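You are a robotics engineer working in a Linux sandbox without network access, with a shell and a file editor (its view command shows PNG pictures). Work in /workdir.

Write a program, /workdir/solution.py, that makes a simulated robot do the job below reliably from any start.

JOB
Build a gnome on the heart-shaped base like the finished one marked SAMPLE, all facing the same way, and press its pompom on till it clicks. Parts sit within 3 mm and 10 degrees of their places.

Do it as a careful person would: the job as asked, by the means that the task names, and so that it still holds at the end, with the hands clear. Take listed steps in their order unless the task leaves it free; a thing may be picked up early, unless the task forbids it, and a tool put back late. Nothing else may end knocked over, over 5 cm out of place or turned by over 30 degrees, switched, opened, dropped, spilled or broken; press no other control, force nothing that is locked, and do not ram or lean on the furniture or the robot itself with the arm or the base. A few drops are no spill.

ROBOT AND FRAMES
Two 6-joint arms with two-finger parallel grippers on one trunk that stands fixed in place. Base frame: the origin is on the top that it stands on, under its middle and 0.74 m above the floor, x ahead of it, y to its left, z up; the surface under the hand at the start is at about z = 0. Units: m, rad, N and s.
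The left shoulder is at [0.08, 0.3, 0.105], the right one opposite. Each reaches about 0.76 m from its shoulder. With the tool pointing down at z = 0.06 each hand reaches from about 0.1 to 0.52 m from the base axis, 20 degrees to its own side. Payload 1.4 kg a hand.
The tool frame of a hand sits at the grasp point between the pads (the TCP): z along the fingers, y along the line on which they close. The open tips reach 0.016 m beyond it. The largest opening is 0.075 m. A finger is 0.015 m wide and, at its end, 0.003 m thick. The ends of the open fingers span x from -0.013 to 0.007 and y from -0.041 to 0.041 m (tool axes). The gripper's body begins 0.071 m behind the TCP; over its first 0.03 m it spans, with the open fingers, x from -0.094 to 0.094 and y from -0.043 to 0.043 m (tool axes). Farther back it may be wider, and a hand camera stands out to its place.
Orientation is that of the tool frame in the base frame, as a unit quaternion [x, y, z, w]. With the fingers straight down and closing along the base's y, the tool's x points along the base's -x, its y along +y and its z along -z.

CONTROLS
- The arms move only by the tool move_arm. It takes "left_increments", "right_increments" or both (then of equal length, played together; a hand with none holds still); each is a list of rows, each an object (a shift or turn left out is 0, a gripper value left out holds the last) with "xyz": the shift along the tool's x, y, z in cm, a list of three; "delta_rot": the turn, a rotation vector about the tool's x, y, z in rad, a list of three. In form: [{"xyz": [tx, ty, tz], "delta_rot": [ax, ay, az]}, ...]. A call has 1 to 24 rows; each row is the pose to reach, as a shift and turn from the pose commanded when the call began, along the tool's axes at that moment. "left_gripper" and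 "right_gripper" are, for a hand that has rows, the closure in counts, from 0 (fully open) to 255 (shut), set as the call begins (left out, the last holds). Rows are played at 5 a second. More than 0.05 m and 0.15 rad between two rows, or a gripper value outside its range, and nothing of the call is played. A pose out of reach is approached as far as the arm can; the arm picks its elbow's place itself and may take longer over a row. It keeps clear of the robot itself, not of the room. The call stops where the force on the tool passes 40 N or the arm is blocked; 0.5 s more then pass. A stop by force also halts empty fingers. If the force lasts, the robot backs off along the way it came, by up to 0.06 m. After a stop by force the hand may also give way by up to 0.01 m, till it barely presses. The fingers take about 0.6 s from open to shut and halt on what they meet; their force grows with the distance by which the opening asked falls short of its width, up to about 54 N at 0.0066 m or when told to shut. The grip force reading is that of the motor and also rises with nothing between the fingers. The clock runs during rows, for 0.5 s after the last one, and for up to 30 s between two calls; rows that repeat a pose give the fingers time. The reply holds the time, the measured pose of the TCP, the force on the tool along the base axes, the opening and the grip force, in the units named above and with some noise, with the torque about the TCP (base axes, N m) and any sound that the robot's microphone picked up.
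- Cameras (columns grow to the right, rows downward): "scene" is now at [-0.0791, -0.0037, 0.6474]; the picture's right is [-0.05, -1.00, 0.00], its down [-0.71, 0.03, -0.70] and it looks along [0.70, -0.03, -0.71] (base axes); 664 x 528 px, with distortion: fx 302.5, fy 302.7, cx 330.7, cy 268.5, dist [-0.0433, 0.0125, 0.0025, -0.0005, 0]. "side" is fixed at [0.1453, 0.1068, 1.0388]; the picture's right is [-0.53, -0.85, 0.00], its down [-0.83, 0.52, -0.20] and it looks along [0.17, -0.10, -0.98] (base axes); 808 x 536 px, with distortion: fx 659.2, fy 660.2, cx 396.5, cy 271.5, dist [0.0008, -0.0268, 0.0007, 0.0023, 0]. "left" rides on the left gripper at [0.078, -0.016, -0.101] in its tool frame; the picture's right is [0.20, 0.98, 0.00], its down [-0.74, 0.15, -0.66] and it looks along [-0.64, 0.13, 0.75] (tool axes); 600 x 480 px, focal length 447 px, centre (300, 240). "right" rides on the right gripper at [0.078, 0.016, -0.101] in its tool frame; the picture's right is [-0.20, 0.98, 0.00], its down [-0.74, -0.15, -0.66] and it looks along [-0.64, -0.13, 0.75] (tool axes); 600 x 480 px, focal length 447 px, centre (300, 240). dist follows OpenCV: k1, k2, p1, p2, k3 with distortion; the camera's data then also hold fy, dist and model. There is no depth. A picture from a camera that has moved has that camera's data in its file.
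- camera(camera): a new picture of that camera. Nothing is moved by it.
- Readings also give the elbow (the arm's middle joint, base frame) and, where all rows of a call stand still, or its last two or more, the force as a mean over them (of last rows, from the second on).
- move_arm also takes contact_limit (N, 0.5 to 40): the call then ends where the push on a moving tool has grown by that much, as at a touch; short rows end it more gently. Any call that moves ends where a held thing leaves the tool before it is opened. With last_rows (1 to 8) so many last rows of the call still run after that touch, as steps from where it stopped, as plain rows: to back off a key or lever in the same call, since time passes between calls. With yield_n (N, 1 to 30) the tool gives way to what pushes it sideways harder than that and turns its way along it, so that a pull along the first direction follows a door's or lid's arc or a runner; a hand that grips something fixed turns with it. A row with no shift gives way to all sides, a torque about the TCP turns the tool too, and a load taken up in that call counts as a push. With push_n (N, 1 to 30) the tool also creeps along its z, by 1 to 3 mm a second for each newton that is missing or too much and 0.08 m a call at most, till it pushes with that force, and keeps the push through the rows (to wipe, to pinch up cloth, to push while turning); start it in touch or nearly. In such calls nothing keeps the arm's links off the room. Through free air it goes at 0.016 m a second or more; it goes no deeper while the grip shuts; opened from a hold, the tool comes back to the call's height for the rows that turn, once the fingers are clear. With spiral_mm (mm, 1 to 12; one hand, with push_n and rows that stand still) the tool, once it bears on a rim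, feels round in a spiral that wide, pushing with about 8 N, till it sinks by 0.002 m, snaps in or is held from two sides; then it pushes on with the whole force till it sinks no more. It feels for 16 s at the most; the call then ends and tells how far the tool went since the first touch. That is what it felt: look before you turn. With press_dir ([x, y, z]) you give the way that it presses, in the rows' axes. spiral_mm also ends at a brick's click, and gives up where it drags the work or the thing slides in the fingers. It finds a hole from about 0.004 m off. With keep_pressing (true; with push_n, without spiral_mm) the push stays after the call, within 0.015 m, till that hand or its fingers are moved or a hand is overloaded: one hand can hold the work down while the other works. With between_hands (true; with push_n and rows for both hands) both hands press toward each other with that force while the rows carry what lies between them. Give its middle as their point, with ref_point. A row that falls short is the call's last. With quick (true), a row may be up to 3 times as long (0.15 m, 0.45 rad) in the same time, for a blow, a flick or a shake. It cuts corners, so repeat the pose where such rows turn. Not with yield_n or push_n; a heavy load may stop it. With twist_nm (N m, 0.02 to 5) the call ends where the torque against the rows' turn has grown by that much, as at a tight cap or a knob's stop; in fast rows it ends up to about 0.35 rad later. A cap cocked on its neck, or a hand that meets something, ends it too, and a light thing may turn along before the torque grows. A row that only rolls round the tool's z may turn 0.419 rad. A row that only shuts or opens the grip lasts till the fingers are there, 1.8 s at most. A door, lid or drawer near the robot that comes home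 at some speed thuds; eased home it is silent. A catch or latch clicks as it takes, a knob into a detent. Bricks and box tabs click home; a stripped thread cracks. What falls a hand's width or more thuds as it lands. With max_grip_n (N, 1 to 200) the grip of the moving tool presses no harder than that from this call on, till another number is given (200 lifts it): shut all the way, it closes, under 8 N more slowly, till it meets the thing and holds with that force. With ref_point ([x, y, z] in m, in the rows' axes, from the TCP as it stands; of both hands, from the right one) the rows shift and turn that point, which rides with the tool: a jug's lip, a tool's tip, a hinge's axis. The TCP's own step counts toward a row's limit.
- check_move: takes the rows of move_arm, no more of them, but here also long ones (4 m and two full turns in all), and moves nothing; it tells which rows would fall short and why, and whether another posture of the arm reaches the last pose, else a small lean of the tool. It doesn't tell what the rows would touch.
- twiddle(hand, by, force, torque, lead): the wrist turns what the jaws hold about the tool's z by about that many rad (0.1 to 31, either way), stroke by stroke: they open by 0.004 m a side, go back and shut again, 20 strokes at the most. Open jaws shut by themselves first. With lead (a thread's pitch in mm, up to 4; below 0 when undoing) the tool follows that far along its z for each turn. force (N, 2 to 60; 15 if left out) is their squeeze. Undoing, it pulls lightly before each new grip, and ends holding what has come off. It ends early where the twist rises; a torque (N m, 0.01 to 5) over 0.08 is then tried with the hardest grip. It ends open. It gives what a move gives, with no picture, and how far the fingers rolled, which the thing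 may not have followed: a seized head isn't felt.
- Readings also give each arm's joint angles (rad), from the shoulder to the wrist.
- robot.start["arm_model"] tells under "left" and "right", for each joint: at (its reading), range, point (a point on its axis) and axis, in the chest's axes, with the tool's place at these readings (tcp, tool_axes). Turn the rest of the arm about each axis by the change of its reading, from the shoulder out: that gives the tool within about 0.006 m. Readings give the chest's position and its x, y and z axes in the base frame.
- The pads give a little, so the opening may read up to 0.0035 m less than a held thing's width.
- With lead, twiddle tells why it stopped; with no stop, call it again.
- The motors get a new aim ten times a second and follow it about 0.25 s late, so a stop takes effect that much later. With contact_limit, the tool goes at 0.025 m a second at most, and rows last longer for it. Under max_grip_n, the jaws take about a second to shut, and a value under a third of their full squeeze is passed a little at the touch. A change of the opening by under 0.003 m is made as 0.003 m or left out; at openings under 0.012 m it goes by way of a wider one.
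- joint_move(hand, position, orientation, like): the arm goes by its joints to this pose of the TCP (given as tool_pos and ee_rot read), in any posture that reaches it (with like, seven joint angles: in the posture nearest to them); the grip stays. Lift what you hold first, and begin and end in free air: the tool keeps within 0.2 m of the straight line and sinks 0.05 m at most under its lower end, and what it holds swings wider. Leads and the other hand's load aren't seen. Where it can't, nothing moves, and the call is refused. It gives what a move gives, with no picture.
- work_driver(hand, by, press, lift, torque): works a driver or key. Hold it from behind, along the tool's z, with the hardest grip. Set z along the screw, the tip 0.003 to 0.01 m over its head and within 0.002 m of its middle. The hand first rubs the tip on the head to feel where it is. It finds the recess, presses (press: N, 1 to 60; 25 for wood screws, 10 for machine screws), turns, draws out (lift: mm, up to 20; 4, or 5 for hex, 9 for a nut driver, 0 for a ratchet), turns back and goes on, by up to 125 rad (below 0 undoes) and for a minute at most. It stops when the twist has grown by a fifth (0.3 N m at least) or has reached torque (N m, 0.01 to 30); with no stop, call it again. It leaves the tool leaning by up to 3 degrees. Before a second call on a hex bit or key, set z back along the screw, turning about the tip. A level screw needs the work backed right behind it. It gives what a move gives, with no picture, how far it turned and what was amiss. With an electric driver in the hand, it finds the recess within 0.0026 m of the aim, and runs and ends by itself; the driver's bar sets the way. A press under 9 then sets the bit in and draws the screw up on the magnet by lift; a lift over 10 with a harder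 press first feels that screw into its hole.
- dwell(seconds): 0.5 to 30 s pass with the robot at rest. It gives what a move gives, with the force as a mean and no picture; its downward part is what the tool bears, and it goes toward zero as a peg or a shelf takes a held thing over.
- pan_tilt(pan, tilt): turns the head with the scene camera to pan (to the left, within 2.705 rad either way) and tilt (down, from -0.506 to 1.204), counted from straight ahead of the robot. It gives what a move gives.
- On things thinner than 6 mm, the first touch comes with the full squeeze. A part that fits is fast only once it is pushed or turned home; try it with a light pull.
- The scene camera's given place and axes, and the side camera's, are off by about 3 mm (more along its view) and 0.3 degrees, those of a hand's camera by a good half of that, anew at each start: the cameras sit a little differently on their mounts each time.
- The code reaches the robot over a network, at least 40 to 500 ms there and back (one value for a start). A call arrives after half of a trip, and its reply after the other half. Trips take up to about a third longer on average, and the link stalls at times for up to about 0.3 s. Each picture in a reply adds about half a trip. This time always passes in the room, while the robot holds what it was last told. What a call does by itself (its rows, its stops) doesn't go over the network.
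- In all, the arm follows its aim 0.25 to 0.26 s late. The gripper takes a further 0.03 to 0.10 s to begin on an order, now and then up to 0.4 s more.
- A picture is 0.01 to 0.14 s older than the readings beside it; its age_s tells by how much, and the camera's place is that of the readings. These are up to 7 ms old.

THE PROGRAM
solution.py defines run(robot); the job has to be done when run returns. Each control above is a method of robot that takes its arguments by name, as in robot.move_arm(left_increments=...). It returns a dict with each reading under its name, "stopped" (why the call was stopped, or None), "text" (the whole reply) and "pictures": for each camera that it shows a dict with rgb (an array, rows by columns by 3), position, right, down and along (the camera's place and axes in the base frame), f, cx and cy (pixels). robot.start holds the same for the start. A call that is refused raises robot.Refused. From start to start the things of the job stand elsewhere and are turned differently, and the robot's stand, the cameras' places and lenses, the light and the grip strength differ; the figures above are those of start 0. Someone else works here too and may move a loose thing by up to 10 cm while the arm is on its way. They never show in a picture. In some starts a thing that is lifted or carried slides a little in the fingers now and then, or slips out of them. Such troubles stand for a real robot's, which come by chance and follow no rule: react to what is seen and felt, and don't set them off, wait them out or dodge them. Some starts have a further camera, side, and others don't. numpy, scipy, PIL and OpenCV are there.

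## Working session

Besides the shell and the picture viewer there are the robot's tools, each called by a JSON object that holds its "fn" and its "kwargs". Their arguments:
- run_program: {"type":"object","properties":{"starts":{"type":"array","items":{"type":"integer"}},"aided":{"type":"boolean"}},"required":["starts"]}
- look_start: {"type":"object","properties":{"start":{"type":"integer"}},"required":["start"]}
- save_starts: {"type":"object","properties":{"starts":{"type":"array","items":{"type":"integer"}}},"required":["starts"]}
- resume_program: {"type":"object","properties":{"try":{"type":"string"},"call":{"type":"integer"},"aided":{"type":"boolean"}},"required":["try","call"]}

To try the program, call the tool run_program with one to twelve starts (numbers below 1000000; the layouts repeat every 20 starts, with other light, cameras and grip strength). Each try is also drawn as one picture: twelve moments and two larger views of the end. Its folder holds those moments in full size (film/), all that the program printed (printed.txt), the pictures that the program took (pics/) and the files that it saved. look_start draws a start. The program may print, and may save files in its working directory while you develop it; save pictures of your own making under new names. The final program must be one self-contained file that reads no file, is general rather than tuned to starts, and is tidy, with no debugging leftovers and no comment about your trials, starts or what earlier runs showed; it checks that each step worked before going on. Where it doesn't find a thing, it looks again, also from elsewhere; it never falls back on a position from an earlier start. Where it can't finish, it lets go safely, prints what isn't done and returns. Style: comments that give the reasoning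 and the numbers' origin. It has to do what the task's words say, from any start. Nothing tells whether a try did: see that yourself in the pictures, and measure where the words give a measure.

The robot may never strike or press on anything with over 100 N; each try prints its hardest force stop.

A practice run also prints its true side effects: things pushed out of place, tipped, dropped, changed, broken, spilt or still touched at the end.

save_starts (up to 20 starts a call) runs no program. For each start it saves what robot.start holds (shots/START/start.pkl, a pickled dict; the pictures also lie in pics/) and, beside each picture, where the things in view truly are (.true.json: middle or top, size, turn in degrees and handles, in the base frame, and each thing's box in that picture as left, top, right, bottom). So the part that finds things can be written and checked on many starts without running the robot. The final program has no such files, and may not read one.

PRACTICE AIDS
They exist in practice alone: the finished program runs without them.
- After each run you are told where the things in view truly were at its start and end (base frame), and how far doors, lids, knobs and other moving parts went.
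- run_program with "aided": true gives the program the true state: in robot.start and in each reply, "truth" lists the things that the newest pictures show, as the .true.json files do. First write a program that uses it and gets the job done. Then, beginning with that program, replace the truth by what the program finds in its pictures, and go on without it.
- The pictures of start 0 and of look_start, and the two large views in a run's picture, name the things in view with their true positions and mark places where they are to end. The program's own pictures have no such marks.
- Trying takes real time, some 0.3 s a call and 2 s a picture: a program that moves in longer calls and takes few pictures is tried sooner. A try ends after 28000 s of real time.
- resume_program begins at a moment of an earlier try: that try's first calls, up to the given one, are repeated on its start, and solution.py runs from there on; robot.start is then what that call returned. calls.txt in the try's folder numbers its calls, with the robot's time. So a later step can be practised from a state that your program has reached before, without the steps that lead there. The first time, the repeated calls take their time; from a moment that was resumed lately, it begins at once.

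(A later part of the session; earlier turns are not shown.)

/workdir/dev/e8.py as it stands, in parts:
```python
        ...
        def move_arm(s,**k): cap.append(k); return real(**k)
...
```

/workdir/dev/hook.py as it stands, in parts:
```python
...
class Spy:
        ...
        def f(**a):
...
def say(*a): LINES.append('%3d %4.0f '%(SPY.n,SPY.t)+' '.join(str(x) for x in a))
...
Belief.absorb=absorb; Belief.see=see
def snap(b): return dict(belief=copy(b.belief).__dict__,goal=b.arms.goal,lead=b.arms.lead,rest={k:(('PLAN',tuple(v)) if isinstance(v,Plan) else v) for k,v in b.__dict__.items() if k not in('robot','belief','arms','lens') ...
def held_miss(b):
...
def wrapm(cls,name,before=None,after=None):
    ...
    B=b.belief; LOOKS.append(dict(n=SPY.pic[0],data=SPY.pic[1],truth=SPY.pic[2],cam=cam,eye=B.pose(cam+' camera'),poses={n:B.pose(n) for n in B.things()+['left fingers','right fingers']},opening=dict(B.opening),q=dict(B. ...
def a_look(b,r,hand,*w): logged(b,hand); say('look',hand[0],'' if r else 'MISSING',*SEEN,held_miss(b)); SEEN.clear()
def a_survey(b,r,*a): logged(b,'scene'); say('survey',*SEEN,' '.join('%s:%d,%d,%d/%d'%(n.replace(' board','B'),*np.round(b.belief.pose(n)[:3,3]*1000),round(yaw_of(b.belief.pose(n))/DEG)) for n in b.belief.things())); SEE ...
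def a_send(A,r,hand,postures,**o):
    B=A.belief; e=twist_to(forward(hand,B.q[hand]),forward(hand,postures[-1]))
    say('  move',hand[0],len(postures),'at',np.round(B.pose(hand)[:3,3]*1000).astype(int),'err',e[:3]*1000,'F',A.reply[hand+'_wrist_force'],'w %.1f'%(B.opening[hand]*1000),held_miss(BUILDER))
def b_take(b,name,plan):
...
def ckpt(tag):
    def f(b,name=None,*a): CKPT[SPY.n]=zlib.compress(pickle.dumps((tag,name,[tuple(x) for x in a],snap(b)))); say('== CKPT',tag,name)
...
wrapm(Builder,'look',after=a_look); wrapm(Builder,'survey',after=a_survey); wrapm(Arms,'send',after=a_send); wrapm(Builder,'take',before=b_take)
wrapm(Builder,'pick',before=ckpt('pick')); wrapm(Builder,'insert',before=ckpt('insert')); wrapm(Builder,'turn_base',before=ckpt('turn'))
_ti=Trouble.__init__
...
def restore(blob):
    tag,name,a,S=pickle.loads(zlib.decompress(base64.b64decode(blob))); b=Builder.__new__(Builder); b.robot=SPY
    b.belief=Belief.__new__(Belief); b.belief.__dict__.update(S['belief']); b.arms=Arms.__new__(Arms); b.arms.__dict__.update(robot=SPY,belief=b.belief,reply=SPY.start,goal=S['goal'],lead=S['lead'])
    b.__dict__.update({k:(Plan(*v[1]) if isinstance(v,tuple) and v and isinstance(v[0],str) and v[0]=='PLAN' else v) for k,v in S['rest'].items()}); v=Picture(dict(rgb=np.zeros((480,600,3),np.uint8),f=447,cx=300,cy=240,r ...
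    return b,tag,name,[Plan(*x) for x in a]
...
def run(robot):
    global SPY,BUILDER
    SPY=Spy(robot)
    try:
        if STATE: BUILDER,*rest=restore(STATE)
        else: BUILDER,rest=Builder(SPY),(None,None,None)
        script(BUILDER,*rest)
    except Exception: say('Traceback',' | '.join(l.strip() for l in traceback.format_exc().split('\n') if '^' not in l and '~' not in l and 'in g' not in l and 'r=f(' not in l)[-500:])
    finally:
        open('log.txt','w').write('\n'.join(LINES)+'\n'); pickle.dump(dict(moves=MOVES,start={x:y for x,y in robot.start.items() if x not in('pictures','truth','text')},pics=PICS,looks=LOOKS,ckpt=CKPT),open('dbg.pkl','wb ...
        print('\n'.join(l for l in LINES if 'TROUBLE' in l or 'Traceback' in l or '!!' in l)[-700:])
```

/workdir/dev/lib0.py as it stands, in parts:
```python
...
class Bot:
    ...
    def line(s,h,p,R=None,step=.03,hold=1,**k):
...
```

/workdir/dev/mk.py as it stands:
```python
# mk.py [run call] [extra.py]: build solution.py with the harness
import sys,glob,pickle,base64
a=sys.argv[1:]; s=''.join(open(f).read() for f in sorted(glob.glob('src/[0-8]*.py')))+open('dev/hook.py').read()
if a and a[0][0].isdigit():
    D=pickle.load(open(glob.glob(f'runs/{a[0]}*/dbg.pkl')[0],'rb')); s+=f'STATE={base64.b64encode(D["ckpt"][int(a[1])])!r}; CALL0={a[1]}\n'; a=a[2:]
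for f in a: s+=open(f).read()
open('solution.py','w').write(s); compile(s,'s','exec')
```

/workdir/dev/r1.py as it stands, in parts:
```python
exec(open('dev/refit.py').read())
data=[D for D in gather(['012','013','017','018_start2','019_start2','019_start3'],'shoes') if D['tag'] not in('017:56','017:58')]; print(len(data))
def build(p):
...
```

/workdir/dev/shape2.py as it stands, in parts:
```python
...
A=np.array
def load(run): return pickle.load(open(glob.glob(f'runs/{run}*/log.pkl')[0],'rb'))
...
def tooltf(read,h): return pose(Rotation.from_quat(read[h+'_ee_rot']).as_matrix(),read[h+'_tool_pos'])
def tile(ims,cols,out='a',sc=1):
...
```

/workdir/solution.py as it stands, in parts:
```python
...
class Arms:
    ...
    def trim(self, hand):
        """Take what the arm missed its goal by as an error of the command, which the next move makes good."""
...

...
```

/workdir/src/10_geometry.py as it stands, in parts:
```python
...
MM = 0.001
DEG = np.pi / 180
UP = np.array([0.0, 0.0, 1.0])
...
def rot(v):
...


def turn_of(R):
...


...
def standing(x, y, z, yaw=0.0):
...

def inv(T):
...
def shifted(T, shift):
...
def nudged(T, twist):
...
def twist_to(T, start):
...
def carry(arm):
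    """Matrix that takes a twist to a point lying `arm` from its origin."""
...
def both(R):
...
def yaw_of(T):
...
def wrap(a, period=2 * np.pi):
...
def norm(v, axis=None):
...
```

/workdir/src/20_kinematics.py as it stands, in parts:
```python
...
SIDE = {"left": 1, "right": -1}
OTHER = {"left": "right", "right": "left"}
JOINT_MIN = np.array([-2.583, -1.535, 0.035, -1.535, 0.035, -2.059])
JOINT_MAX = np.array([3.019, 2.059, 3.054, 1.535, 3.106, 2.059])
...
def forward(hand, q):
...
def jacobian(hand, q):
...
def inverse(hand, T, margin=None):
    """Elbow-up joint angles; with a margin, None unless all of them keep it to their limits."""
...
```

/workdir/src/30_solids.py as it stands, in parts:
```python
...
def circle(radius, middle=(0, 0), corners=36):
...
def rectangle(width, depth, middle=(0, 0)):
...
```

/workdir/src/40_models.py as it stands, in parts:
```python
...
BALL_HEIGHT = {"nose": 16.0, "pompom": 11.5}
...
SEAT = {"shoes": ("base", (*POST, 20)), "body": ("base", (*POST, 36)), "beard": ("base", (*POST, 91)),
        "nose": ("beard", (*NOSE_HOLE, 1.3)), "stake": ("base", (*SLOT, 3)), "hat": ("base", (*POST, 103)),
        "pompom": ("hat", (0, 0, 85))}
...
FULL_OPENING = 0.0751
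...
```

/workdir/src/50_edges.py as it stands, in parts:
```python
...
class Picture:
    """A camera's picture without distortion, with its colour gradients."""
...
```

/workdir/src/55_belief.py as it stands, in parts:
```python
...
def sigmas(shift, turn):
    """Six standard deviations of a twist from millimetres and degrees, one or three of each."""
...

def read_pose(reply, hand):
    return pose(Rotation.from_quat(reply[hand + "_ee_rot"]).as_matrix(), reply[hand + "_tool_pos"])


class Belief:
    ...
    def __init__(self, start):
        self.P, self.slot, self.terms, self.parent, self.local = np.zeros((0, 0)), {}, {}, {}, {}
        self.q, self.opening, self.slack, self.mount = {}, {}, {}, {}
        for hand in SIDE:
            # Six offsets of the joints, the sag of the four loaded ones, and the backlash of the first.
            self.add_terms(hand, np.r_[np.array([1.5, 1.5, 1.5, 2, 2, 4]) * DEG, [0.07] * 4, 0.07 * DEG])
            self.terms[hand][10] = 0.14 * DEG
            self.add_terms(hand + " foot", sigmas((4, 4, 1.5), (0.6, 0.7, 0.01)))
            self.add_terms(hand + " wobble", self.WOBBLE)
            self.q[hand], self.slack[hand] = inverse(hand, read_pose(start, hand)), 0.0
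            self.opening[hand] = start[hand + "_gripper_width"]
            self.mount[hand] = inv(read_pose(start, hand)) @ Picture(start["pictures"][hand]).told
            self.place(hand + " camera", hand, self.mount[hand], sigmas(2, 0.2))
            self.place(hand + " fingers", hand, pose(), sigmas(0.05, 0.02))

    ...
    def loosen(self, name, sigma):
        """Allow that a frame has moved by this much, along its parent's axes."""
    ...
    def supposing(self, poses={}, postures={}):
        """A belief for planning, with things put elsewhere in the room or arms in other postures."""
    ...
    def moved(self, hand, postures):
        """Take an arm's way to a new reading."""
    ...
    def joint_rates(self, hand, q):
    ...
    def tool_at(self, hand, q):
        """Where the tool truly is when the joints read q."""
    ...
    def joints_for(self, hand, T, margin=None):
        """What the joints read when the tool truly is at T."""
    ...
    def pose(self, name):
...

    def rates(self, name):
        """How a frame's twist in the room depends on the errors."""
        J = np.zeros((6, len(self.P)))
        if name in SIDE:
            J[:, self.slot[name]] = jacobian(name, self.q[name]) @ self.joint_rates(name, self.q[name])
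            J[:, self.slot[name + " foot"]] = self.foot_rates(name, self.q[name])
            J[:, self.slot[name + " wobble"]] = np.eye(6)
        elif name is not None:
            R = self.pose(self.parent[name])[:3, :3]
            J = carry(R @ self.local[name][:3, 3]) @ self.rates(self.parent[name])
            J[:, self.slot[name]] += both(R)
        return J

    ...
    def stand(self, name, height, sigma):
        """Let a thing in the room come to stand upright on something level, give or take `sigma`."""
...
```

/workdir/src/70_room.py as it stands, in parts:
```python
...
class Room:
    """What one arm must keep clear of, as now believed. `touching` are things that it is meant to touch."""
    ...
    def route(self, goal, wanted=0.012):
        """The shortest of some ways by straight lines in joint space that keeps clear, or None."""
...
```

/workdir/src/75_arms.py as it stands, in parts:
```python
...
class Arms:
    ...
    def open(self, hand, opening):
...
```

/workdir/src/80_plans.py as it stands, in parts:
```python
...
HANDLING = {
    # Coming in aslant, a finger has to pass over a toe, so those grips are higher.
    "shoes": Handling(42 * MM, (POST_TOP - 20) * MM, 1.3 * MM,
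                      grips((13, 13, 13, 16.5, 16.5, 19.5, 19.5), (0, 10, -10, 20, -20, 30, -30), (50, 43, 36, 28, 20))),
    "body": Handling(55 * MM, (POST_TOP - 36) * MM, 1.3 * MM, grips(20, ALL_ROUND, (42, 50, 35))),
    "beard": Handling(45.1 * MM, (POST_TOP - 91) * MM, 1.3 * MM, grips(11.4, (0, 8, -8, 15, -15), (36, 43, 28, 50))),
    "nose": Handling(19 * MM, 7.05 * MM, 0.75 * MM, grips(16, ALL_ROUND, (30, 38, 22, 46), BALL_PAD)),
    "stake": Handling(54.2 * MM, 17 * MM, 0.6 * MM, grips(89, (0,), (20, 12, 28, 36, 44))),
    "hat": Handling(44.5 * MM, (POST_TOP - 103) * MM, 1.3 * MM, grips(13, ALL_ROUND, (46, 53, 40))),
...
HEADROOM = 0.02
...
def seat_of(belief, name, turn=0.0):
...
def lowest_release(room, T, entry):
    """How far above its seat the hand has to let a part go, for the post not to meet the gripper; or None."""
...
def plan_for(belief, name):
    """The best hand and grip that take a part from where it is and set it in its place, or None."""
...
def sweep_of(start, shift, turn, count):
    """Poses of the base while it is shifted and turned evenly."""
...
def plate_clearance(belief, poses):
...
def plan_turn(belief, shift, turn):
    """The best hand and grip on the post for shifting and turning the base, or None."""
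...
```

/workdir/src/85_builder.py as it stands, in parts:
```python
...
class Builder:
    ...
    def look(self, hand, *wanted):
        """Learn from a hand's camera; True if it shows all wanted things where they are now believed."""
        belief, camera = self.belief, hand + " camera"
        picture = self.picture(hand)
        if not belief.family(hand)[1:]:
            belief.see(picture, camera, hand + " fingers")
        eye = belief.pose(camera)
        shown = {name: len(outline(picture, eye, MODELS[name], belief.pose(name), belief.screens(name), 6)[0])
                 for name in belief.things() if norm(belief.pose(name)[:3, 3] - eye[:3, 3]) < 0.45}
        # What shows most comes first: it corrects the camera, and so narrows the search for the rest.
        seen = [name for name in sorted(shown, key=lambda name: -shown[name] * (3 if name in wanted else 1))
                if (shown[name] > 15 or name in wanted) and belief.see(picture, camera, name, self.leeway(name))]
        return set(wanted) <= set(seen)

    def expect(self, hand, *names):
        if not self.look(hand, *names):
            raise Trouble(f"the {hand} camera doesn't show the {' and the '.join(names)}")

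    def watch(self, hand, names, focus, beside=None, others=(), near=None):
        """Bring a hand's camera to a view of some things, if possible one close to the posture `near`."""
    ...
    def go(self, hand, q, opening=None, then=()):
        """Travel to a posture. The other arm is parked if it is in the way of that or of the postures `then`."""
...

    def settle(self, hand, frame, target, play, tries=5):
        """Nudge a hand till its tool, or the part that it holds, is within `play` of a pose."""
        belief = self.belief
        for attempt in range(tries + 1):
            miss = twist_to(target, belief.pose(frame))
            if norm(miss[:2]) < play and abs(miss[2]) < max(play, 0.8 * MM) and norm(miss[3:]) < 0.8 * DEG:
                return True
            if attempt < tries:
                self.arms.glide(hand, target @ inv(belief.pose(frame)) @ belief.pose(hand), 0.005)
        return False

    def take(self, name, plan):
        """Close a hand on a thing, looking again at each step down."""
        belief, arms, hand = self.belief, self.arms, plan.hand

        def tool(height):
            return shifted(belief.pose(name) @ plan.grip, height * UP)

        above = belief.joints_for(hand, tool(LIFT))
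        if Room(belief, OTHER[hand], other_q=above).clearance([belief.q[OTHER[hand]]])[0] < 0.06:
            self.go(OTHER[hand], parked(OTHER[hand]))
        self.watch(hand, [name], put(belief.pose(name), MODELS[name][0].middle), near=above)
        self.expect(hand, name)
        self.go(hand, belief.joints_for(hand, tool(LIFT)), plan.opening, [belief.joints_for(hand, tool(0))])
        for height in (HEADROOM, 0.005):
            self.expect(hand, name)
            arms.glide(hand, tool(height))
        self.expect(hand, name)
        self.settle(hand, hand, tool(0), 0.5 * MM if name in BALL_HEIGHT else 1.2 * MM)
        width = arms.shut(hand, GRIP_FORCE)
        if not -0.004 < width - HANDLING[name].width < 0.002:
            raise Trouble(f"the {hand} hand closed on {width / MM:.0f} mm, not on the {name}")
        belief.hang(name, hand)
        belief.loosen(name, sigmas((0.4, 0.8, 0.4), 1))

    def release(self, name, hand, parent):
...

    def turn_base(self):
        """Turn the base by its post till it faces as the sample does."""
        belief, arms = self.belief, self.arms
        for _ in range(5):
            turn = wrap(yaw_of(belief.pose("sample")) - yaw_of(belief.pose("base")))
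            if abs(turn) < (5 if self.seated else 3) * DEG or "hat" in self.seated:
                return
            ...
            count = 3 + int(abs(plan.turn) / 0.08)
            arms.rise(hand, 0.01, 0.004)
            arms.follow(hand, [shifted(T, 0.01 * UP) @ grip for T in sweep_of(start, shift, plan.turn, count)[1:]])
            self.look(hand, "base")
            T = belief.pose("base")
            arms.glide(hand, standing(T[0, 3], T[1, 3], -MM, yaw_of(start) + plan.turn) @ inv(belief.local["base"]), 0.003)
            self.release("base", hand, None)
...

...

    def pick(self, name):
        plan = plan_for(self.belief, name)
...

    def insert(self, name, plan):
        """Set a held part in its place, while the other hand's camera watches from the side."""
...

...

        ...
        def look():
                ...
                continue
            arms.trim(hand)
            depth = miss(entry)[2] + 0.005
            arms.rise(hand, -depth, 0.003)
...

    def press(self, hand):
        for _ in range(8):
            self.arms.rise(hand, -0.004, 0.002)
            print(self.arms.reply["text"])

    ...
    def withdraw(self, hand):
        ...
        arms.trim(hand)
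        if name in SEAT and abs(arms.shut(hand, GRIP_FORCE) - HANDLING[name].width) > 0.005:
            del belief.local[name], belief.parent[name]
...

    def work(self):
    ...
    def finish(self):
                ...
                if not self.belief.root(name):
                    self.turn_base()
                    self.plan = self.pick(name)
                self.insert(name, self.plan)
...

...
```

```bash
cd /workdir; cat > dev/mv.py <<'E'
exec(open('dev/shape2.py').read())
def moves(run,hand):
    D=pickle.load(open(glob.glob(f'runs/{run}*/dbg.pkl')[0],'rb')); C=read_pose(D['start'],hand); out=[]
    for n,a,r in D['moves']:
        rows=a.get(hand+'_increments')
        if not rows: continue
        Cs=[C@pose(rot(x['delta_rot']),A(x['xyz'])/100) for x in rows]; C=Cs[-1]
        j=A(r[hand+'_joint angles'])[[0,1,3,4,5,6]]
        out.append(dict(n=n,rows=A([inverse(hand,c) for c in Cs]),cmd=inverse(hand,C),q=inverse(hand,read_pose(r,hand)),j=j,F=r[hand+'_wrist_force'],T=read_pose(r,hand),C=C))
        if r['stopped']: C=read_pose(r,hand)
    return out
E
cat > dev/a1.py <<'E'
exec(open('dev/mv.py').read())
M=moves('021','right'); f=lambda v:' '.join('%4d'%round(x*1000) for x in v)
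print('      dcmd                            | dq                            | cmd-q')
for a,b in zip(M,M[1:]):
    if 92<=b['n']<=128 or 177<=b['n']<=197: print('%3d'%b['n'],f(b['cmd']-a['cmd']),'|',f(b['q']-a['q']),'|',f(b['cmd']-b['q']))
E
python dev/a1.py
```

```text
      dcmd                            | dq                            | cmd-q
 92   -1   48   20  -66   -2  -10 |   -4   23   20  -60   -7  -11 |   -3    6    2  -21   -8   -7
 95   14    0   24  -11   22    2 |    7    1   24  -13   14   -3 |    4    6    1  -19    0   -1
 96    2   -5    0   11  -25   15 |    4   -1    2   -1  -11   10 |    1    2    0   -6  -14    3
 97  -16   -1   -5   14    8  -20 |   -8    1   -3   14    0   -9 |   -7    0   -2   -7   -5   -8
 98   -1   -7    6  -28   10    7 |   -2    0    1  -14    1    1 |   -5   -8    3  -21    3   -2
 99    5   -7    1   16    3    2 |    2   -1    5   -1    9    2 |   -2  -15   -1   -4   -3   -1
102   13    6  -28   12  -17   10 |    6   -1  -14   15  -11    8 |    5   -8  -15   -6   -9    1
103    2   11   23  -27   20  -19 |    5    2   -1  -12   11   -8 |    2    1    9  -21   -1   -9
104  -14    3    9   12  -21   11 |   -7    4   14    0  -13   -1 |   -5    1    4   -9   -9    3
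105   -2  -12  -25   12   23    9 |   -5    0   -4   11    6    4 |   -3  -11  -18   -9    7    8
106   16  -11   -3  -26    1   -1 |   11   -5  -10  -10   10    6 |    2  -17  -11  -25   -1    1
109   -9   16   10   21  -26  -21 |   -4   -1    3    6  -20  -17 |   -2   -1   -3  -11   -7   -2
110   -6   12    2   -8   26   24 |   -4    8    2   -3   13   16 |   -4    3   -3  -16    5    6
111   12  -13   -2    1  -14  -20 |    4    2   -4    7   -4  -11 |    4  -12   -1  -22   -5   -3
112    5  -19   15  -17    1   19 |    6  -12   10  -18    3    9 |    2  -18    5  -22   -7    8
113  -15   30  -24   29   -9  -15 |   -7    2   -1    9   -7   -2 |   -5    9  -18   -2   -9   -6
116    1    3   45  -47    1    1 |   -1    4   15  -29   -4   -1 |   -2    9   12  -20   -4   -4
119   -1   -3  -47   47   -1   -1 |   -1    6  -23   40   -1   -1 |   -2    0  -13  -13   -4   -4
120   -2  -11   11  -28   18   -6 |    2    0   -1  -21   17    1 |   -6  -11   -1  -21   -2  -11
121   -1  -11   15   28  -26   -4 |    0   -1    2   18  -16   -6 |   -6  -22   12  -11  -12   -9
122    0   -7    2  -27   16   11 |   -3   -6    3  -12    2    1 |   -3  -23   11  -25    2    1
123    7   16   -7   12    7    8 |    3    0    1    2    5    2 |    0   -7    4  -16    3    7
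124    7   16  -10    1  -10    0 |    4    8   -3    3   -2    5 |    4    1   -3  -18   -5    3
127    1    1   28  -27    0    0 |    0    0   15  -27    1   -1 |    5    2   10  -17   -6    4
177   -1   -1  -42   40   -1   -1 |   -1   -2    0    5   -2   -1 |    0    1  -23    2   -9    0
178    3   -1  -12    7   17    1 |    1    2  -18   12    6   -1 |    2   -2  -17   -3    2    2
179    3   -7   26  -22   -6    6 |    3   -2    7   -9   -2    3 |    2   -7    2  -16   -3    4
180   -8    2   -1   12    0   -5 |   -2    1    0    2    2   -1 |   -4   -5    0   -6   -5    0
183  -10   -3  -13   13  -14  -10 |   -8   -1    2    6   -8   -5 |   -6   -8  -15    0  -11   -5
184   10    2  -13   -7   17    6 |    3    1  -13    1    4    1 |    1   -6  -15   -8    1   -1
185    7   -1   29  -16    1    3 |    6    1    1   -3    2    0 |    2   -8   13  -21    0    2
186   -9   -3    8   -3   -8    3 |   -4    1   14   -6   -2    3 |   -3  -11    7  -18   -6    2
187   -7   -5  -21   13    2   -7 |   -4   -2   -2    7    2   -2 |   -6  -15  -13  -13   -6   -3
190   11    1  -11   -2   -2    1 |    4    0   -6    0   -2    0 |    0  -13  -18  -15   -7   -2
191    7    2   -1   -6    5    4 |    2    0   -6   -1    1    2 |    5  -11  -13  -20   -3    1
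192    1    3   22   -4    0   -2 |    3   -1    4   -7   -1    0 |    2   -8    5  -17   -2   -1
193   -8    6    5   19    3    0 |   -4    1    8    6    2    0 |   -2   -3    3   -4   -1   -1
194   -8    2  -20   -9   -3    2 |   -3    0   -1   -1    0    1 |   -7    0  -16  -12   -4    0
197    1    1   35  -28    1    1 |   -3    0   14  -22    0    1 |   -4    0    5  -19   -3    0
```

```bash
cd /workdir; cat > dev/a2.py <<'E'
exec(open('dev/mv.py').read())
import matplotlib; matplotlib.use('Agg'); import matplotlib.pyplot as plt
fig,ax=plt.subplots(3,6,figsize=(15,7.5))
for row,(run,h) in enumerate([('021','right'),('021','left'),('019_start2','left')]):
    M=moves(run,h); print(run,h,'j-q',(A([m['j']-m['q'] for m in M]).mean(0)*1000).round(1),(A([m['j']-m['q'] for m in M]).std(0)*1000).round(1))
    S=[(b['j']-a['j'],b['cmd']-b['j'],b['cmd']-a['j']) for a,b in zip(M,M[1:]) if abs(b['j']-a['j']).max()<.07]
    for j in range(6):
        ax[row,j].plot([s[2][j]*1000 for s in S],[s[0][j]*1000 for s in S],'.',ms=4); ax[row,j].grid(); ax[row,j].set_xlim(-45,35); ax[row,j].set_ylim(-25,25); ax[row,j].set_title(f'{run} {h[0]} j{j+1}',fontsize=8)
plt.tight_layout(); plt.savefig('v/a.png',dpi=85)
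E
python dev/a2.py
```

```text
Traceback (most recent call last):
  File "/workdir/dev/a2.py", line 2, in <module>
    import matplotlib; matplotlib.use('Agg'); import matplotlib.pyplot as plt
    ^^^^^^^^^^^^^^^^^
ModuleNotFoundError: No module named 'matplotlib'
```

```bash
cd /workdir; cat >> dev/mv.py <<'E'
def scatter(series,xl,yl,title='',size=(215,190),grid=10):
    w,h=size; im=np.full((h,w,3),255,np.uint8); P=lambda x,y:(int((x-xl[0])/(xl[1]-xl[0])*w),int((yl[1]-y)/(yl[1]-yl[0])*h))
    for g in np.arange(-200,200,grid):
        c=(120,)*3 if abs(g)<1e-9 else (225,)*3; cv2.line(im,P(g,yl[0]),P(g,yl[1]),c); cv2.line(im,P(xl[0],g),P(xl[1],g),c)
    for pts,c in zip(series,[(200,0,0),(0,0,220),(0,150,0),(0,140,255)]):
        for x,y in pts: cv2.circle(im,P(x,y),2,c,-1)
    cv2.putText(im,title,(2,11),0,.4,(0,0,0),1); cv2.rectangle(im,(0,0),(w-1,h-1),(0,0,0)); return im
E
cat > dev/a2.py <<'E'
exec(open('dev/mv.py').read())
ims=[]
for row,(run,h) in enumerate([('021','right'),('021','left'),('019_start2','left')]):
    M=moves(run,h); print(run,h,'j-q',(A([m['j']-m['q'] for m in M]).mean(0)*1000).round(1),(A([m['j']-m['q'] for m in M]).std(0)*1000).round(1))
    S=[(b['j']-a['j'],b['cmd']-a['j']) for a,b in zip(M,M[1:]) if abs(b['j']-a['j']).max()<.07]
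    for j in range(6): ims.append(scatter([[(s[1][j]*1000,s[0][j]*1000) for s in S]],(-50,40),(-30,30),f'{run} {h[0]} j{j+1}'))
tile(ims,6)
E
python dev/a2.py
```

```text
021 right j-q [ 0.1 -0.1  0.1 -0.2 -0.   0.1] [0.8 1.1 1.4 1.5 1.2 1.1]
021 left j-q [ 0.   0.2 -0.3 -0.  -0.1 -0. ] [0.8 1.1 1.  1.2 1.  1.2]
019_start2 left j-q [-0.1  0.2 -0.1 -0.1  0.1 -0.3] [1.  1.3 1.2 1.4 1.5 1.8]
```

View /workdir/v/a.png

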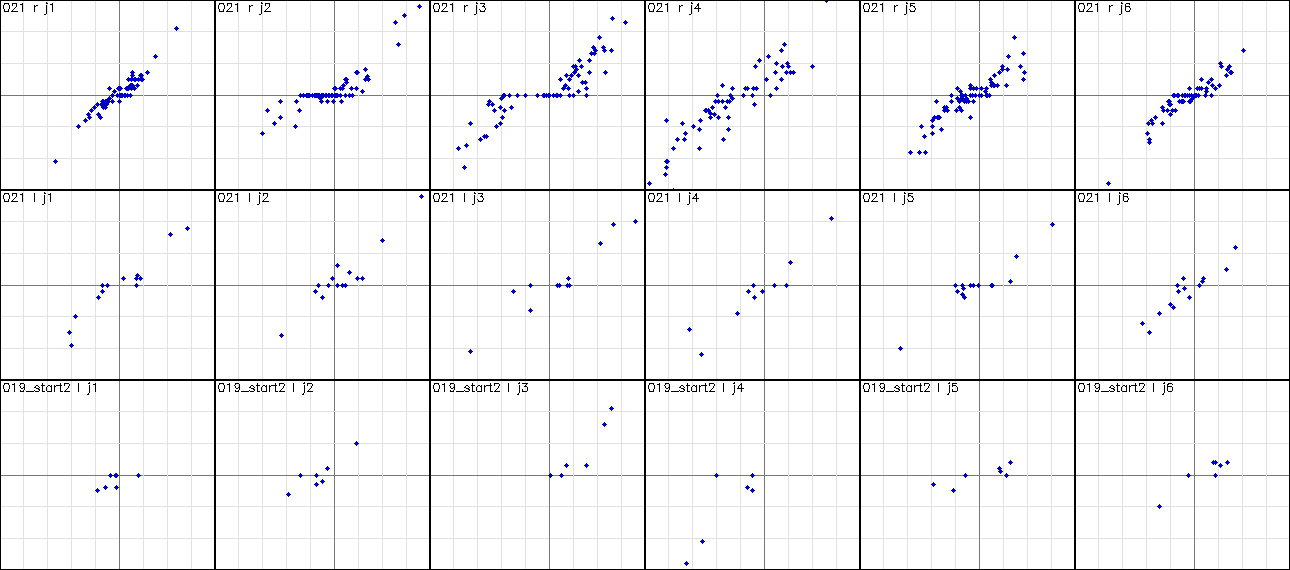

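```bash
cd /workdir
cat > src/75_arms.py <<'E'
# ---------------------------------------------------------------- moving

class Trouble(Exception):
    """A step did not work. The things are looked over again before the next try."""


class Lag:
    """How far each joint stays behind its command: by its sag, and by its friction in the way it last went.

    Both differ from arm to arm, so a small Kalman filter per joint learns them from what the moves miss by.
    """

    def __init__(self):
        self.values = np.c_[np.zeros(6), np.array([5, 11, 11, 7, 6, 5]) * 1e-3]
        self.P = np.array([np.diag([0.004, 0.4 * friction]) ** 2 for friction in self.values[:, 1]])
        self.way = np.zeros(6)

    def rates(self):
        return np.c_[np.ones(6), self.way]

    def lead(self):
        return (self.rates() * self.values).sum(1)

    def turn(self, step):
        """A joint that turns back has to cross its friction; the command does that at three times the pace."""
        self.way = (self.way + 3 * step / self.values[:, 1]).clip(-1, 1)

    def learn(self, miss, went):
        # The sag changes with the posture, and the motors' aims scatter by some 2.5 mrad.
        self.P[:, 0, 0] += (np.array([0.4, 1, 1, 1, 0.6, 0.4]) * min(0.006, 0.0012 + 0.02 * norm(went))) ** 2
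        PH = np.einsum("jab,jb->ja", self.P, self.rates()) * (abs(self.way) > 0.9)[:, None]
        gain = PH / ((PH * self.rates()).sum(1) + 0.0025 ** 2)[:, None]
        # A joint that has not stirred was short by more than it shows.
        miss = miss + 0.002 * self.way * (went == 0)
        self.values = self.values + gain * miss.clip(-0.015, 0.015)[:, None]
        self.values[:, 1] = self.values[:, 1].clip(0.002, 0.025)
        self.P = self.P - gain[:, :, None] * PH[:, None, :]


class Arms:
    """Moves the arms through joint postures, and tells the belief what they read.

    `goal` is the posture meant. `command` runs ahead of it by the lag; rows count from there.
    """

    def __init__(self, robot, belief):
        self.robot, self.belief, self.reply = robot, belief, robot.start
        self.goal, self.command = dict(belief.q), dict(belief.q)
        self.lag = {hand: Lag() for hand in SIDE}

    def send(self, hand, postures, way=None, **options):
        """Play one call of rows. `way` says which way each joint is to push; at 0 its friction holds it."""
        back, lag, rows = inv(forward(hand, self.command[hand])), self.lag[hand], []
        for q in postures:
            lag.turn(q - self.goal[hand])
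            if way is not None:
                lag.way = way
            self.goal[hand], self.command[hand] = q, q + lag.lead()
            row = back @ forward(hand, self.command[hand])
            rows.append({"xyz": (100 * row[:3, 3]).tolist(), "delta_rot": turn_of(row[:3, :3]).tolist()})
        self.reply = self.robot.move_arm(**{hand + "_increments": rows}, **options)
        self.belief.opening[hand] = self.reply[hand + "_gripper_width"]
        q = read_joints(self.reply, hand)
        self.belief.moved(hand, np.array(postures) + q - postures[-1])
        if self.reply["stopped"]:
            # After a stop the robot counts from where the arm is.
            self.goal[hand], self.command[hand], lag.way = q, q, np.zeros(6)
            raise Trouble(f"the {hand} arm was stopped: {self.reply['stopped']}")

    def play(self, hand, postures, way=None, free=True, **options):
        """Play rows, and one more for the arm to come to rest. What a `free` tool misses by is due to the lag."""
        postures, start = [*postures, postures[-1]], self.belief.q[hand]
        for first in range(0, len(postures), 24):
            self.send(hand, postures[first:first + 24], way, **options)
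        if free:
            q = self.belief.q[hand]
            self.lag[hand].learn(self.goal[hand] - q, q - start)
            self.goal[hand] = q

    def eased(self, hand, start, end, pace=0.04):
        """Rows along a straight line in joint space, starting and ending slowly."""
        poses = [forward(hand, q) for q in np.linspace(start, end, 9)]
        steps = 8 * np.array([twist_to(b, a) for a, b in zip(poses, poses[1:])])
        count = 1 + int(np.pi / 2 * max(norm(steps[:, :3], 1).max() / pace, norm(steps[:, 3:], 1).max() / (2.6 * pace)))
        return [start + (end - start) * (1 - np.cos(np.pi * (k + 1) / count)) / 2 for k in range(count)]

    def travel(self, hand, goal, opening=None):
        """Go to a posture by a way that is clear of everything; False if there is none."""
        way = Room(self.belief, hand, opening).route(goal)
        if way is None:
            return False
        rows = []
        for q in way:
            rows += self.eased(hand, rows[-1] if rows else self.belief.q[hand], q)
        self.play(hand, rows, **({} if opening is None else {hand + "_gripper": self.counts(opening)}))
        return True

    def follow(self, hand, poses, free=True):
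        """Take the tool through true poses."""
        postures = [self.belief.joints_for(hand, T) for T in poses]
        self.play(hand, [q.clip(JOINT_MIN + 0.015, JOINT_MAX - 0.015) for q in postures], free=free)

    def glide(self, hand, T, pace=0.01, free=True):
        """Take the tool in a straight line from its goal to a pose."""
        start = self.belief.tool_at(hand, self.goal[hand])
        twist = twist_to(T, start)
        count = 1 + int(max(norm(twist[:3]), 0.1 * norm(twist[3:])) / pace)
        self.follow(hand, [nudged(start, twist * (k + 1) / count) for k in range(count)], free)

    def rise(self, hand, height, pace=0.01, free=True):
        self.glide(hand, shifted(self.belief.tool_at(hand, self.goal[hand]), height * UP), pace, free)

    def nudge(self, hand, step, free=True):
        """Turn some joints a little. The others are left to their friction, which holds them dead still."""
        count = 1 + int(abs(step).max() / 0.008)
        self.play(hand, [self.belief.q[hand] + step * (k + 1) / count for k in range(count)], np.sign(step), free)

    def settle(self, hand, frame, target, gauge, tries=10):
        """Bring the tool, or the part that it holds, so near a pose that `gauge` times its miss is within 1.

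        Each joint that turns lands a few mrad off, so only those turn that are needed and scatter least.
        """
        belief = self.belief
        for attempt in range(tries + 1):
            T = belief.pose(frame)
            miss = gauge @ twist_to(target, T)
            if abs(miss).max() < 1 or attempt == tries:
                return abs(miss).max() < 1
            rates, options = gauge @ belief.joint_effects(hand, frame), []
            for chosen in product((0, 1), repeat=6):
                step = np.linalg.lstsq(rates * chosen, miss, rcond=1e-9)[0] * chosen
                if abs(miss - rates @ step).max() < 0.75 and abs(step).max() < 0.2:
                    options.append((norm(rates * chosen) + 30 * norm(step), chosen, step))
            if not options:
                return False
            self.nudge(hand, min(options)[2])

    @staticmethod
    def counts(opening):
        return int(np.clip(round(255 * (1 - opening / FULL_OPENING)), 0, 255))

    def open(self, hand, opening):
        self.send(hand, [self.belief.q[hand]], np.zeros(6), **{hand + "_gripper": self.counts(opening)})

    def shut(self, hand, force):
        self.send(hand, [self.belief.q[hand]] * 2, np.zeros(6), max_grip_n=force, **{hand + "_gripper": 255})
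        return self.belief.opening[hand]


E
python - <<'E'
p='src/55_belief.py'; s=open(p).read()
s=s.replace('''def read_pose(reply, hand):
    return pose(Rotation.from_quat(reply[hand + "_ee_rot"]).as_matrix(), reply[hand + "_tool_pos"])
''','''def read_joints(reply, hand):
    return np.delete(reply[hand + "_joint angles"], 2)
''')
s=s.replace("inverse(hand, read_pose(start, hand)), 0.0","read_joints(start, hand), 0.0")
s=s.replace('''            self.mount[hand] = inv(read_pose(start, hand)) @ Picture(start["pictures"][hand]).told
            self.place(hand + " camera", hand, self.mount[hand], sigmas(2, 0.2))
''','''            mount = inv(forward(hand, self.q[hand])) @ Picture(start["pictures"][hand]).told
            self.place(hand + " camera", hand, mount, sigmas(2, 0.2))
''')
s=s.replace("self.q, self.opening, self.slack, self.mount = {}, {}, {}, {}","self.q, self.opening, self.slack = {}, {}, {}")
s=s.replace('''    def rates(self, name):''','''    def joint_effects(self, hand, name):
        """The twist of a hand, or of what it holds, for a turn of each joint."""
        true = self.q[hand] + self.joint_rates(hand, self.q[hand]) @ self.terms[hand]
        return carry(self.pose(name)[:3, 3] - self.pose(hand)[:3, 3]) @ jacobian(hand, true)

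    def rates(self, name):''')
open(p,'w').write(s)
p='dev/shape2.py'; s=open(p).read()
s+='''def read_pose(r,h): return tooltf(r,h)\n'''
open(p,'w').write(s)

p='src/85_builder.py'; s=open(p).read()
i=s.index("    def settle(self"); j=s.index("    def take(self")
s=s[:i]+s[j:]
s=s.replace("self.settle(hand, hand, tool(0), 0.5 * MM if name in BALL_HEIGHT else 1.2 * MM)",
 "play = 0.6 if name in BALL_HEIGHT else 1.2\n        arms.settle(hand, hand, tool(0), np.diag(1 / sigmas(play, 1.5)))")
s=s.replace("arms.rise(hand, 0.01, 0.004)\n            arms.follow(hand, [shifted(T, 0.01 * UP) @ grip for T in sweep_of(start, shift, plan.turn, count)[1:]])",
 "arms.rise(hand, 0.006, 0.004, free=False)\n            arms.follow(hand, [shifted(T, 0.006 * UP) @ grip for T in sweep_of(start, shift, plan.turn, count)[1:]],\n                        free=False)")
s=s.replace("""standing(T[0, 3], T[1, 3], -MM, yaw_of(start) + plan.turn) @ inv(belief.local["base"]), 0.003)""","""standing(T[0, 3], T[1, 3], -MM, yaw_of(start) + plan.turn) @ inv(belief.local["base"]), 0.003, False)""")
s=s.replace("        arms.trim(hand)\n        if name in SEAT and abs","        if name in SEAT and abs")
i=s.index("    def insert(self"); j=s.index("    def press(self")
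s=s[:i]+'''    def inspect(self, name, hand):
        """Look with both hands' cameras at a part and the thing that takes it."""
        wanted = {name, SEAT[name][0]}
        missing = wanted - self.look(hand, *wanted) - self.look(OTHER[hand], *wanted)
        if missing:
            raise Trouble(f"neither hand's camera shows the {' and the '.join(missing)}")

    def enter(self, name, hand, place):
        """Bring a part's hole over its post, or its peg over its hole, and feel whether it goes in.

        The stroke is made by the shoulder alone: that is nearly upright, and the only line that the arm keeps exactly.
        """
        belief, arms = self.belief, self.arms
        _, entry, play, _ = HANDLING[name]
        # After a failure it is tried round about, in case the pictures mislead a little.
        for aside in np.vstack([[0, 0], [0, 0], circle(0.6, corners=6)[[0, 3, 1, 4, 2, 5]], circle(1.2, corners=6)]):
            for _ in range(5):
                stroke = belief.joint_effects(hand, name)[:, 1]
                gauge = np.diag(1 / np.r_[0.4 * np.array(play), sigmas(1.2, 1.2)[2:]]) @ both(place(0)[:3, :3].T)
                gauge[:2, 2] -= gauge[:2, :2] @ stroke[:2] / stroke[2]
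                hover = nudged(place(entry) @ pose(p=[*(aside * play), 0]), stroke / stroke[2] * 0.003)
                if _ and abs(gauge @ twist_to(hover, belief.pose(name))).max() < 1.3:
                    break
                arms.settle(hand, name, hover, gauge)
                self.inspect(name, hand)
            step = (twist_to(place(entry), belief.pose(name))[2] - 0.004) / stroke[2] * np.eye(6)[1]
            start = belief.q[hand]
            arms.nudge(hand, step, free=False)
            belief.loosen("base", sigmas((0.2, 0.2, 0), (0, 0, 0.2)))
            belief.loosen(name, sigmas(0.1, 0.2))
            self.inspect(name, hand)
            if twist_to(place(entry), belief.pose(name))[2] > 0.0018:
                return
            arms.nudge(hand, (start - belief.q[hand]) * np.eye(6)[1])
        raise Trouble(f"the {name} doesn't go in")

    def insert(self, name, plan):
        """Set a held part in its place, while the other hand's camera watches from the side."""
        belief, arms = self.belief, self.arms
        hand, watcher, parent = plan.hand, OTHER[plan.hand], SEAT[name][0]
        entry = HANDLING[name].entry

        def place(height):
            return shifted(seat_of(belief, name, plan.turn), height * UP)

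        def tool(height):
            return place(height) @ inv(belief.local[name])

        def miss(height):
            return twist_to(belief.pose(name), place(height))

        low = belief.joints_for(hand, tool(0))
        self.go(hand, belief.joints_for(hand, tool(entry + HEADROOM)), then=[low])
        hovering = belief.supposing(postures={hand: belief.joints_for(hand, tool(entry))})
        self.watch(watcher, [name, parent], place(entry)[:3, 3], hovering.pose(hand + " camera")[:3, 3], [low])
        self.inspect(name, hand)
        arms.glide(hand, tool(entry + 0.007), 0.006)
        self.inspect(name, hand)
        self.enter(name, hand, place)
        drop = lowest_release(Room(belief, hand, touching=[name], loaded=False), tool(0), entry) or 0
        while miss(drop)[2] > 0.002:
            before = miss(drop)[2]
            arms.glide(hand, tool(drop + max(0, before - 0.025)), 0.006, free=before > 0.025)
            if before - miss(drop)[2] < min(0.5 * before, 0.008):
                break
        belief.loosen("base", sigmas((1, 1, 0), (0, 0, 1)))
        self.inspect(name, hand)
        if name == "pompom":
            self.press(hand)
        self.release(name, hand, parent)
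        belief.place(name, parent, inv(belief.pose(parent)) @ place(0), sigmas((0.3, 0.3, 0.2), (0.3, 0.3, 2)))
        belief.loosen("base", sigmas((1, 1, 0), (0, 0, 1)))
        self.seated.append(name)
        self.inspect(name, hand)

'''+s[j:]
s=s.replace("self.arms.rise(hand, -0.004, 0.002)","self.arms.rise(hand, -0.004, 0.002, free=False)")
s=s.replace('''"""Learn from a hand's camera; True if it shows all wanted things where they are now believed."""''','''"""Learn from a hand's camera. Gives the things that it shows where they are now believed."""''')
s=s.replace("return set(wanted) <= set(seen)","return set(seen)")
s=s.replace("if not self.look(hand, *names):","if set(names) - self.look(hand, *names):")
# arrange
i=s.index("    def turn_base(self)"); j=s.index("    def pick(self")
s=s[:i]+'''    def turn_base(self, yaw):
        """Turn the base by its post, sliding it on the table."""
        belief, arms = self.belief, self.arms
        for _ in range(5):
            turn = wrap(yaw - yaw_of(belief.pose("base")))
            if abs(turn) < 3 * DEG:
                return
            plan, shift = self.plan_base(turn)
            self.take("base", plan)
            hand, start, grip = plan.hand, belief.pose("base"), inv(belief.local["base"])
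            # Drawn up by 6 mm, the soft arm takes most of the base's weight, so that it slides and doesn't tip.
            poses = sweep_of(shifted(start, 0.006 * UP), shift, plan.turn, 3 + int(abs(plan.turn) / 0.08))
            arms.follow(hand, [T @ grip for T in [poses[0], *poses]], free=False)
            self.look(hand, "base")
            level_pose = standing(*belief.pose("base")[:2, 3], -MM, yaw_of(start) + plan.turn)
            arms.glide(hand, level_pose @ inv(belief.local["base"]), 0.003, free=False)
            self.release("base", hand, None)
            belief.stand("base", 0, sigmas((1.5, 1.5, 0.2), (0.05, 0.05, 1)))
            self.expect(hand, "base")

    def plan_base(self, turn):
        """A grip and a shift for the whole turn, or else for as much of it as can be made."""
        belief = self.belief
        start = belief.pose("base")
        for share in (1, 0.6, 0.35):
            for shift in np.vstack([[0, 0], circle(0.012, corners=8), circle(0.025, corners=8)]):
                if plate_clearance(belief, sweep_of(start, shift, share * turn, 12)[3:]) > 0.012:
                    plan = plan_turn(belief, shift, share * turn)
                    if plan:
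                        return plan, shift
                    break
        raise Trouble("there is no room to turn the base")

    def arrange(self, name):
        """Turn the base if a part can't be set well as it stands. Before the hat covers the post,
        the base is turned to face as the sample does."""
        belief = self.belief
        T, final = belief.pose("base"), yaw_of(belief.pose("sample"))
        facing = abs(wrap(yaw_of(T) - final)) < 5 * DEG
        # A turn now costs 0.8, and so does one that remains to be made.
        options = [(0.8 * (not facing), yaw_of(T))] * int(facing or name not in ("hat", "pompom"))
        options += [(0.8, final)] * (not facing)
        if name not in ("hat", "pompom"):
            options += [(1.6 + abs(more) / 200, final + more * DEG) for more in (-25, 25, -50, 50, -75, 75)]
        best = np.inf, final
        for cost, yaw in sorted(options):
            if cost < best[0] and len(options) > 1:
                plan = plan_for(belief.supposing({"base": standing(*T[:3, 3], yaw)}), name)
                best = min(best, (cost + (plan.cost if plan else np.inf), yaw))
        if "hat" not in self.seated and (len(options) > 1 or not facing):
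            self.turn_base(best[1])

'''+s[j:]
s=s.replace("                    self.turn_base()\n","                    self.arrange(name)\n")
open(p,'w').write(s)

p='src/80_plans.py'; s=open(p).read()
s=s.replace("* MM, 1.3 * MM,","* MM, (1.3 * MM,) * 2,").replace("* MM, 0.75 * MM,","* MM, (0.75 * MM,) * 2,").replace("17 * MM, 0.6 * MM,","17 * MM, (0.45 * MM, 0.6 * MM),")
open(p,'w').write(s)

p='dev/hook.py'; s=open(p).read()
s=s.replace("goal=b.arms.goal,lead=b.arms.lead,","goal=b.arms.goal,command=b.arms.command,lag={h:l.__dict__ for h,l in b.arms.lag.items()},")
s=s.replace("goal=S['goal'],lead=S['lead'])","goal=S['goal'],command=S['command'],lag={h:Lag() for h in SIDE}); [b.arms.lag[h].__dict__.update(S['lag'][h]) for h in SIDE]")
s=s.replace("wrapm(Builder,'turn_base',before=ckpt('turn'))","wrapm(Builder,'arrange',before=ckpt('arrange'))")
s=s.replace("wrapm(Builder,'pick',before=ckpt('pick')); ","")
s=s.replace("'' if r else 'MISSING'","'MISSING' if set(w)-r else ''")
s=s.replace("def a_send(A,r,hand,postures,**o):","def a_send(A,r,hand,postures,way=None,**o):")
s=s.replace("say('  move',hand[0],len(postures),","say('  move',hand[0],len(postures) if way is None else ''.join('-.+'[int(w)+1] for w in way),")
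s=s.replace("SPY=Spy(robot)","SPY=Spy(robot); np.seterr(all='ignore')")
open(p,'w').write(s)
E
cat > dev/lg.sh <<'E'
#!/bin/bash
# lg.sh run from to [grep -v pattern]: compact log
awk -v a=$2 -v b=$3 '$1>=a && $1<=b' runs/$1*/log.txt | grep -v "${4:-@@}" | sed 's/ w [0-9.]* //; s/F \[[^]]*\]//; s/err \[[^]]*\]//; s/rightF:[^ ]* //;s/leftF:[^ ]* //; s/ z [0-9.-]* / /; s/ at \[[^]]*\]//; s/[a-z]*B:[^ ]* //g; s/sample:[^ ]* //; s/:0\./:./g; s/  */ /g; s/\[ /[/g' | cut -c1-150
E
chmod +x dev/lg.sh; python dev/mk.py
```

```text
(no output)
```

{"fn": "run_program", "kwargs": {"starts": [3], "aided": true}}

```text
start 3: the program ran to its end; ended at 253 s after 138 calls; force stops 0; side effects: none; picture: runs/022_start3/film.png
truly, at the start (base frame, m): gnome base middle [0.315, -0.006, 0.064], turned -99.0 degrees; gnome shoe block middle [0.249, 0.313, 0.023], turned -92.0 degrees; gnome body middle [0.343, 0.22, 0.043], turned -92.0 degrees; gnome beard middle [0.347, 0.31, 0.052], turned -92.0 degrees; gnome nose middle [0.292, -0.146, 0.013], turned -110.0 degrees; gnome hat middle [0.342, -0.336, 0.075], turned -71.0 degrees; heart stake middle [0.328, -0.235, 0.054], turned -71.0 degrees; pink pompom middle [0.223, -0.297, 0.04], turned -71.0 degrees; beard board middle [0.295, 0.267, 0.041], turned -92.0 degrees; sample gnome middle [0.526, -0.265, 0.121], turned -74.0 degrees; hat board middle [0.273, -0.301, 0.014], turned -71.0 degrees
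truly, at the end (base frame, m): gnome base middle [0.315, -0.005, 0.064], turned -148.0 degrees; gnome shoe block middle [0.329, -0.002, 0.028], turned -148.0 degrees; gnome body middle [0.337, -0.013, 0.064], turned 122.0 degrees; gnome beard middle [0.347, 0.31, 0.052], turned -92.0 degrees; gnome nose middle [0.292, -0.146, 0.013], turned -110.0 degrees; gnome hat middle [0.342, -0.336, 0.075], turned -71.0 degrees; heart stake middle [0.328, -0.235, 0.054], turned -71.0 degrees; pink pompom middle [0.223, -0.297, 0.04], turned -71.0 degrees; hat board middle [0.273, -0.301, 0.014], turned -71.0 degrees; beard board middle [0.295, 0.267, 0.041], turned -92.0 degrees; sample gnome middle [0.526, -0.265, 0.121], turned -74.0 degrees
126  230 TROUBLE no grip reaches the beard and its place
132  243 TROUBLE no grip reaches the beard and its place
135  247 TROUBLE no grip reaches the beard and its place
138  252 TROUBLE no grip reaches the beard and its place
```

```bash
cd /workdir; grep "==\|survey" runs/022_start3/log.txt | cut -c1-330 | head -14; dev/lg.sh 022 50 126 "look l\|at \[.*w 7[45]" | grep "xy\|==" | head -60
```

```text
  6   11 survey beardB:0.66/144/1 hatB:0.81/118/0 base:0.88/156/0 sample:0.74/128/0 body:0.52/96/0 beard:X nose:0.56/20/0 base:316,-5,0/-99 sample:526,-266,0/-74 beardB:298,269,0/-92 hatB:274,-301,0/-71 shoes:264,316,15/-92 body:347,223,15/0 beard:112,404,0/110 nose:296,-147,0/0 stake:331,-234,3/-71 hat:344,-335,28/-71 pompom:22
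 12   34 == CKPT arrange shoes
 12   34 == take shoes left cost 2.0 az -30 pitch 50 turn 0
 26   64 == CKPT insert shoes
 51  102 == CKPT arrange body
 51  102 == take base left cost 0.3 az -90 pitch 36 turn 25
 69  131 == take body left cost 0.4 az -105 pitch 42 turn 0
 81  149 == CKPT insert body
105  182 == CKPT arrange beard
105  182 == take base left cost 0.3 az 0 pitch 36 turn -75
132  243 survey beardB:0.72/144/1 hatB:0.88/106/0 base:0.80/126/4 sample:0.72/128/1 base:314,-2,0/-149 sample:524,-266,0/-74 beardB:294,270,0/-92 hatB:271,-301,0/-71 shoes:336,-12,20/-148 body:336,-12,35/-148 beard:108,405,0/110 nose:291,-147,0/-1 stake:328,-236,3/-71 hat:341,-335,28/-71 pompom:224,-298,28/-71
132  243 == CKPT arrange beard
135  247 survey beardB:0.73/144/0 hatB:0.88/106/0 base:0.80/126/1 sample:0.73/128/0 base:313,-2,0/-149 sample:524,-266,0/-74 beardB:295,270,0/-92 hatB:271,-301,0/-71 shoes:336,-12,20/-148 body:336,-12,35/-148 beard:108,405,0/110 nose:291,-147,0/-1 stake:328,-236,3/-71 hat:341,-335,28/-71 pompom:224,-298,28/-71
135  247 == CKPT arrange beard
 51 102 == CKPT arrange body
 51 102 == take base left cost 0.3 az -90 pitch 36 turn 25
 69 131 == take body left cost 0.4 az -105 pitch 42 turn 0
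 81 149 == CKPT insert body
 82 155 move l 24 [body xy [-1.7 3.5] (entry+18.4) rot [0.2 0.6 0.9]]
 85 158 look r base:.74/163/5 body:.79/130/1 shoes:.75/266/2 [body xy [-1.0 3.5] (entry+14.1) rot [-0.3 -0.1 -5.1]]
 86 161 move l 3 [body xy [-0.3 -0.7] (entry+3.7) rot [-0.4 0.4 -0.1]]
 88 161 look r base:.74/149/3 body:.80/127/2 shoes:.74/266/1 [body xy [-0.7 -0.8] (entry+2.7) rot [-0.2 0.2 1.8]]
 89 164 move l ....-- [body xy [0.9 -0.1] (entry+3.2) rot [0.6 -0.3 0.4]]
 90 166 move l ...+.- [body xy [-0.3 -0.5] (entry+2.7) rot [0.7 -0.1 0.0]]
 92 166 look r base:.68/149/9 body:.79/129/6 shoes:.72/261/9 [body xy [-0.1 -0.1] (entry+3.0) rot [0.7 -0.1 -0.3]]
 93 168 move l .+.... [body xy [0.7 0.4] (entry-2.7) rot [0.3 0.5 -0.4]]
 95 168 look r base:.68/145/9 body:.79/130/8 shoes:.76/260/6 [body xy [0.4 -0.0] (entry-2.4) rot [0.3 0.6 -0.5]]
 96 171 move l 5 [body xy [0.7 0.1] (entry-28.3) rot [0.2 -0.1 -0.2]]
 97 173 move l 6 [body xy [0.7 0.1] (entry-50.0) rot [0.4 -0.6 -0.2]]
 98 175 move l 6 [body xy [-0.6 0.0] (entry-76.1) rot [-0.3 0.0 0.2]]
 99 177 move l 4 [body xy [-0.2 0.7] (entry-91.4) rot [-0.1 -0.0 0.2]]
101 177 look r base:.73/104/10 body:.74/110/4 shoes:.78/139/5 [body xy [-0.4 0.3] (entry-91.5) rot [-0.0 0.1 -0.0]]
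105 182 == CKPT arrange beard
105 182 == take base left cost 0.3 az 0 pitch 36 turn -75
```

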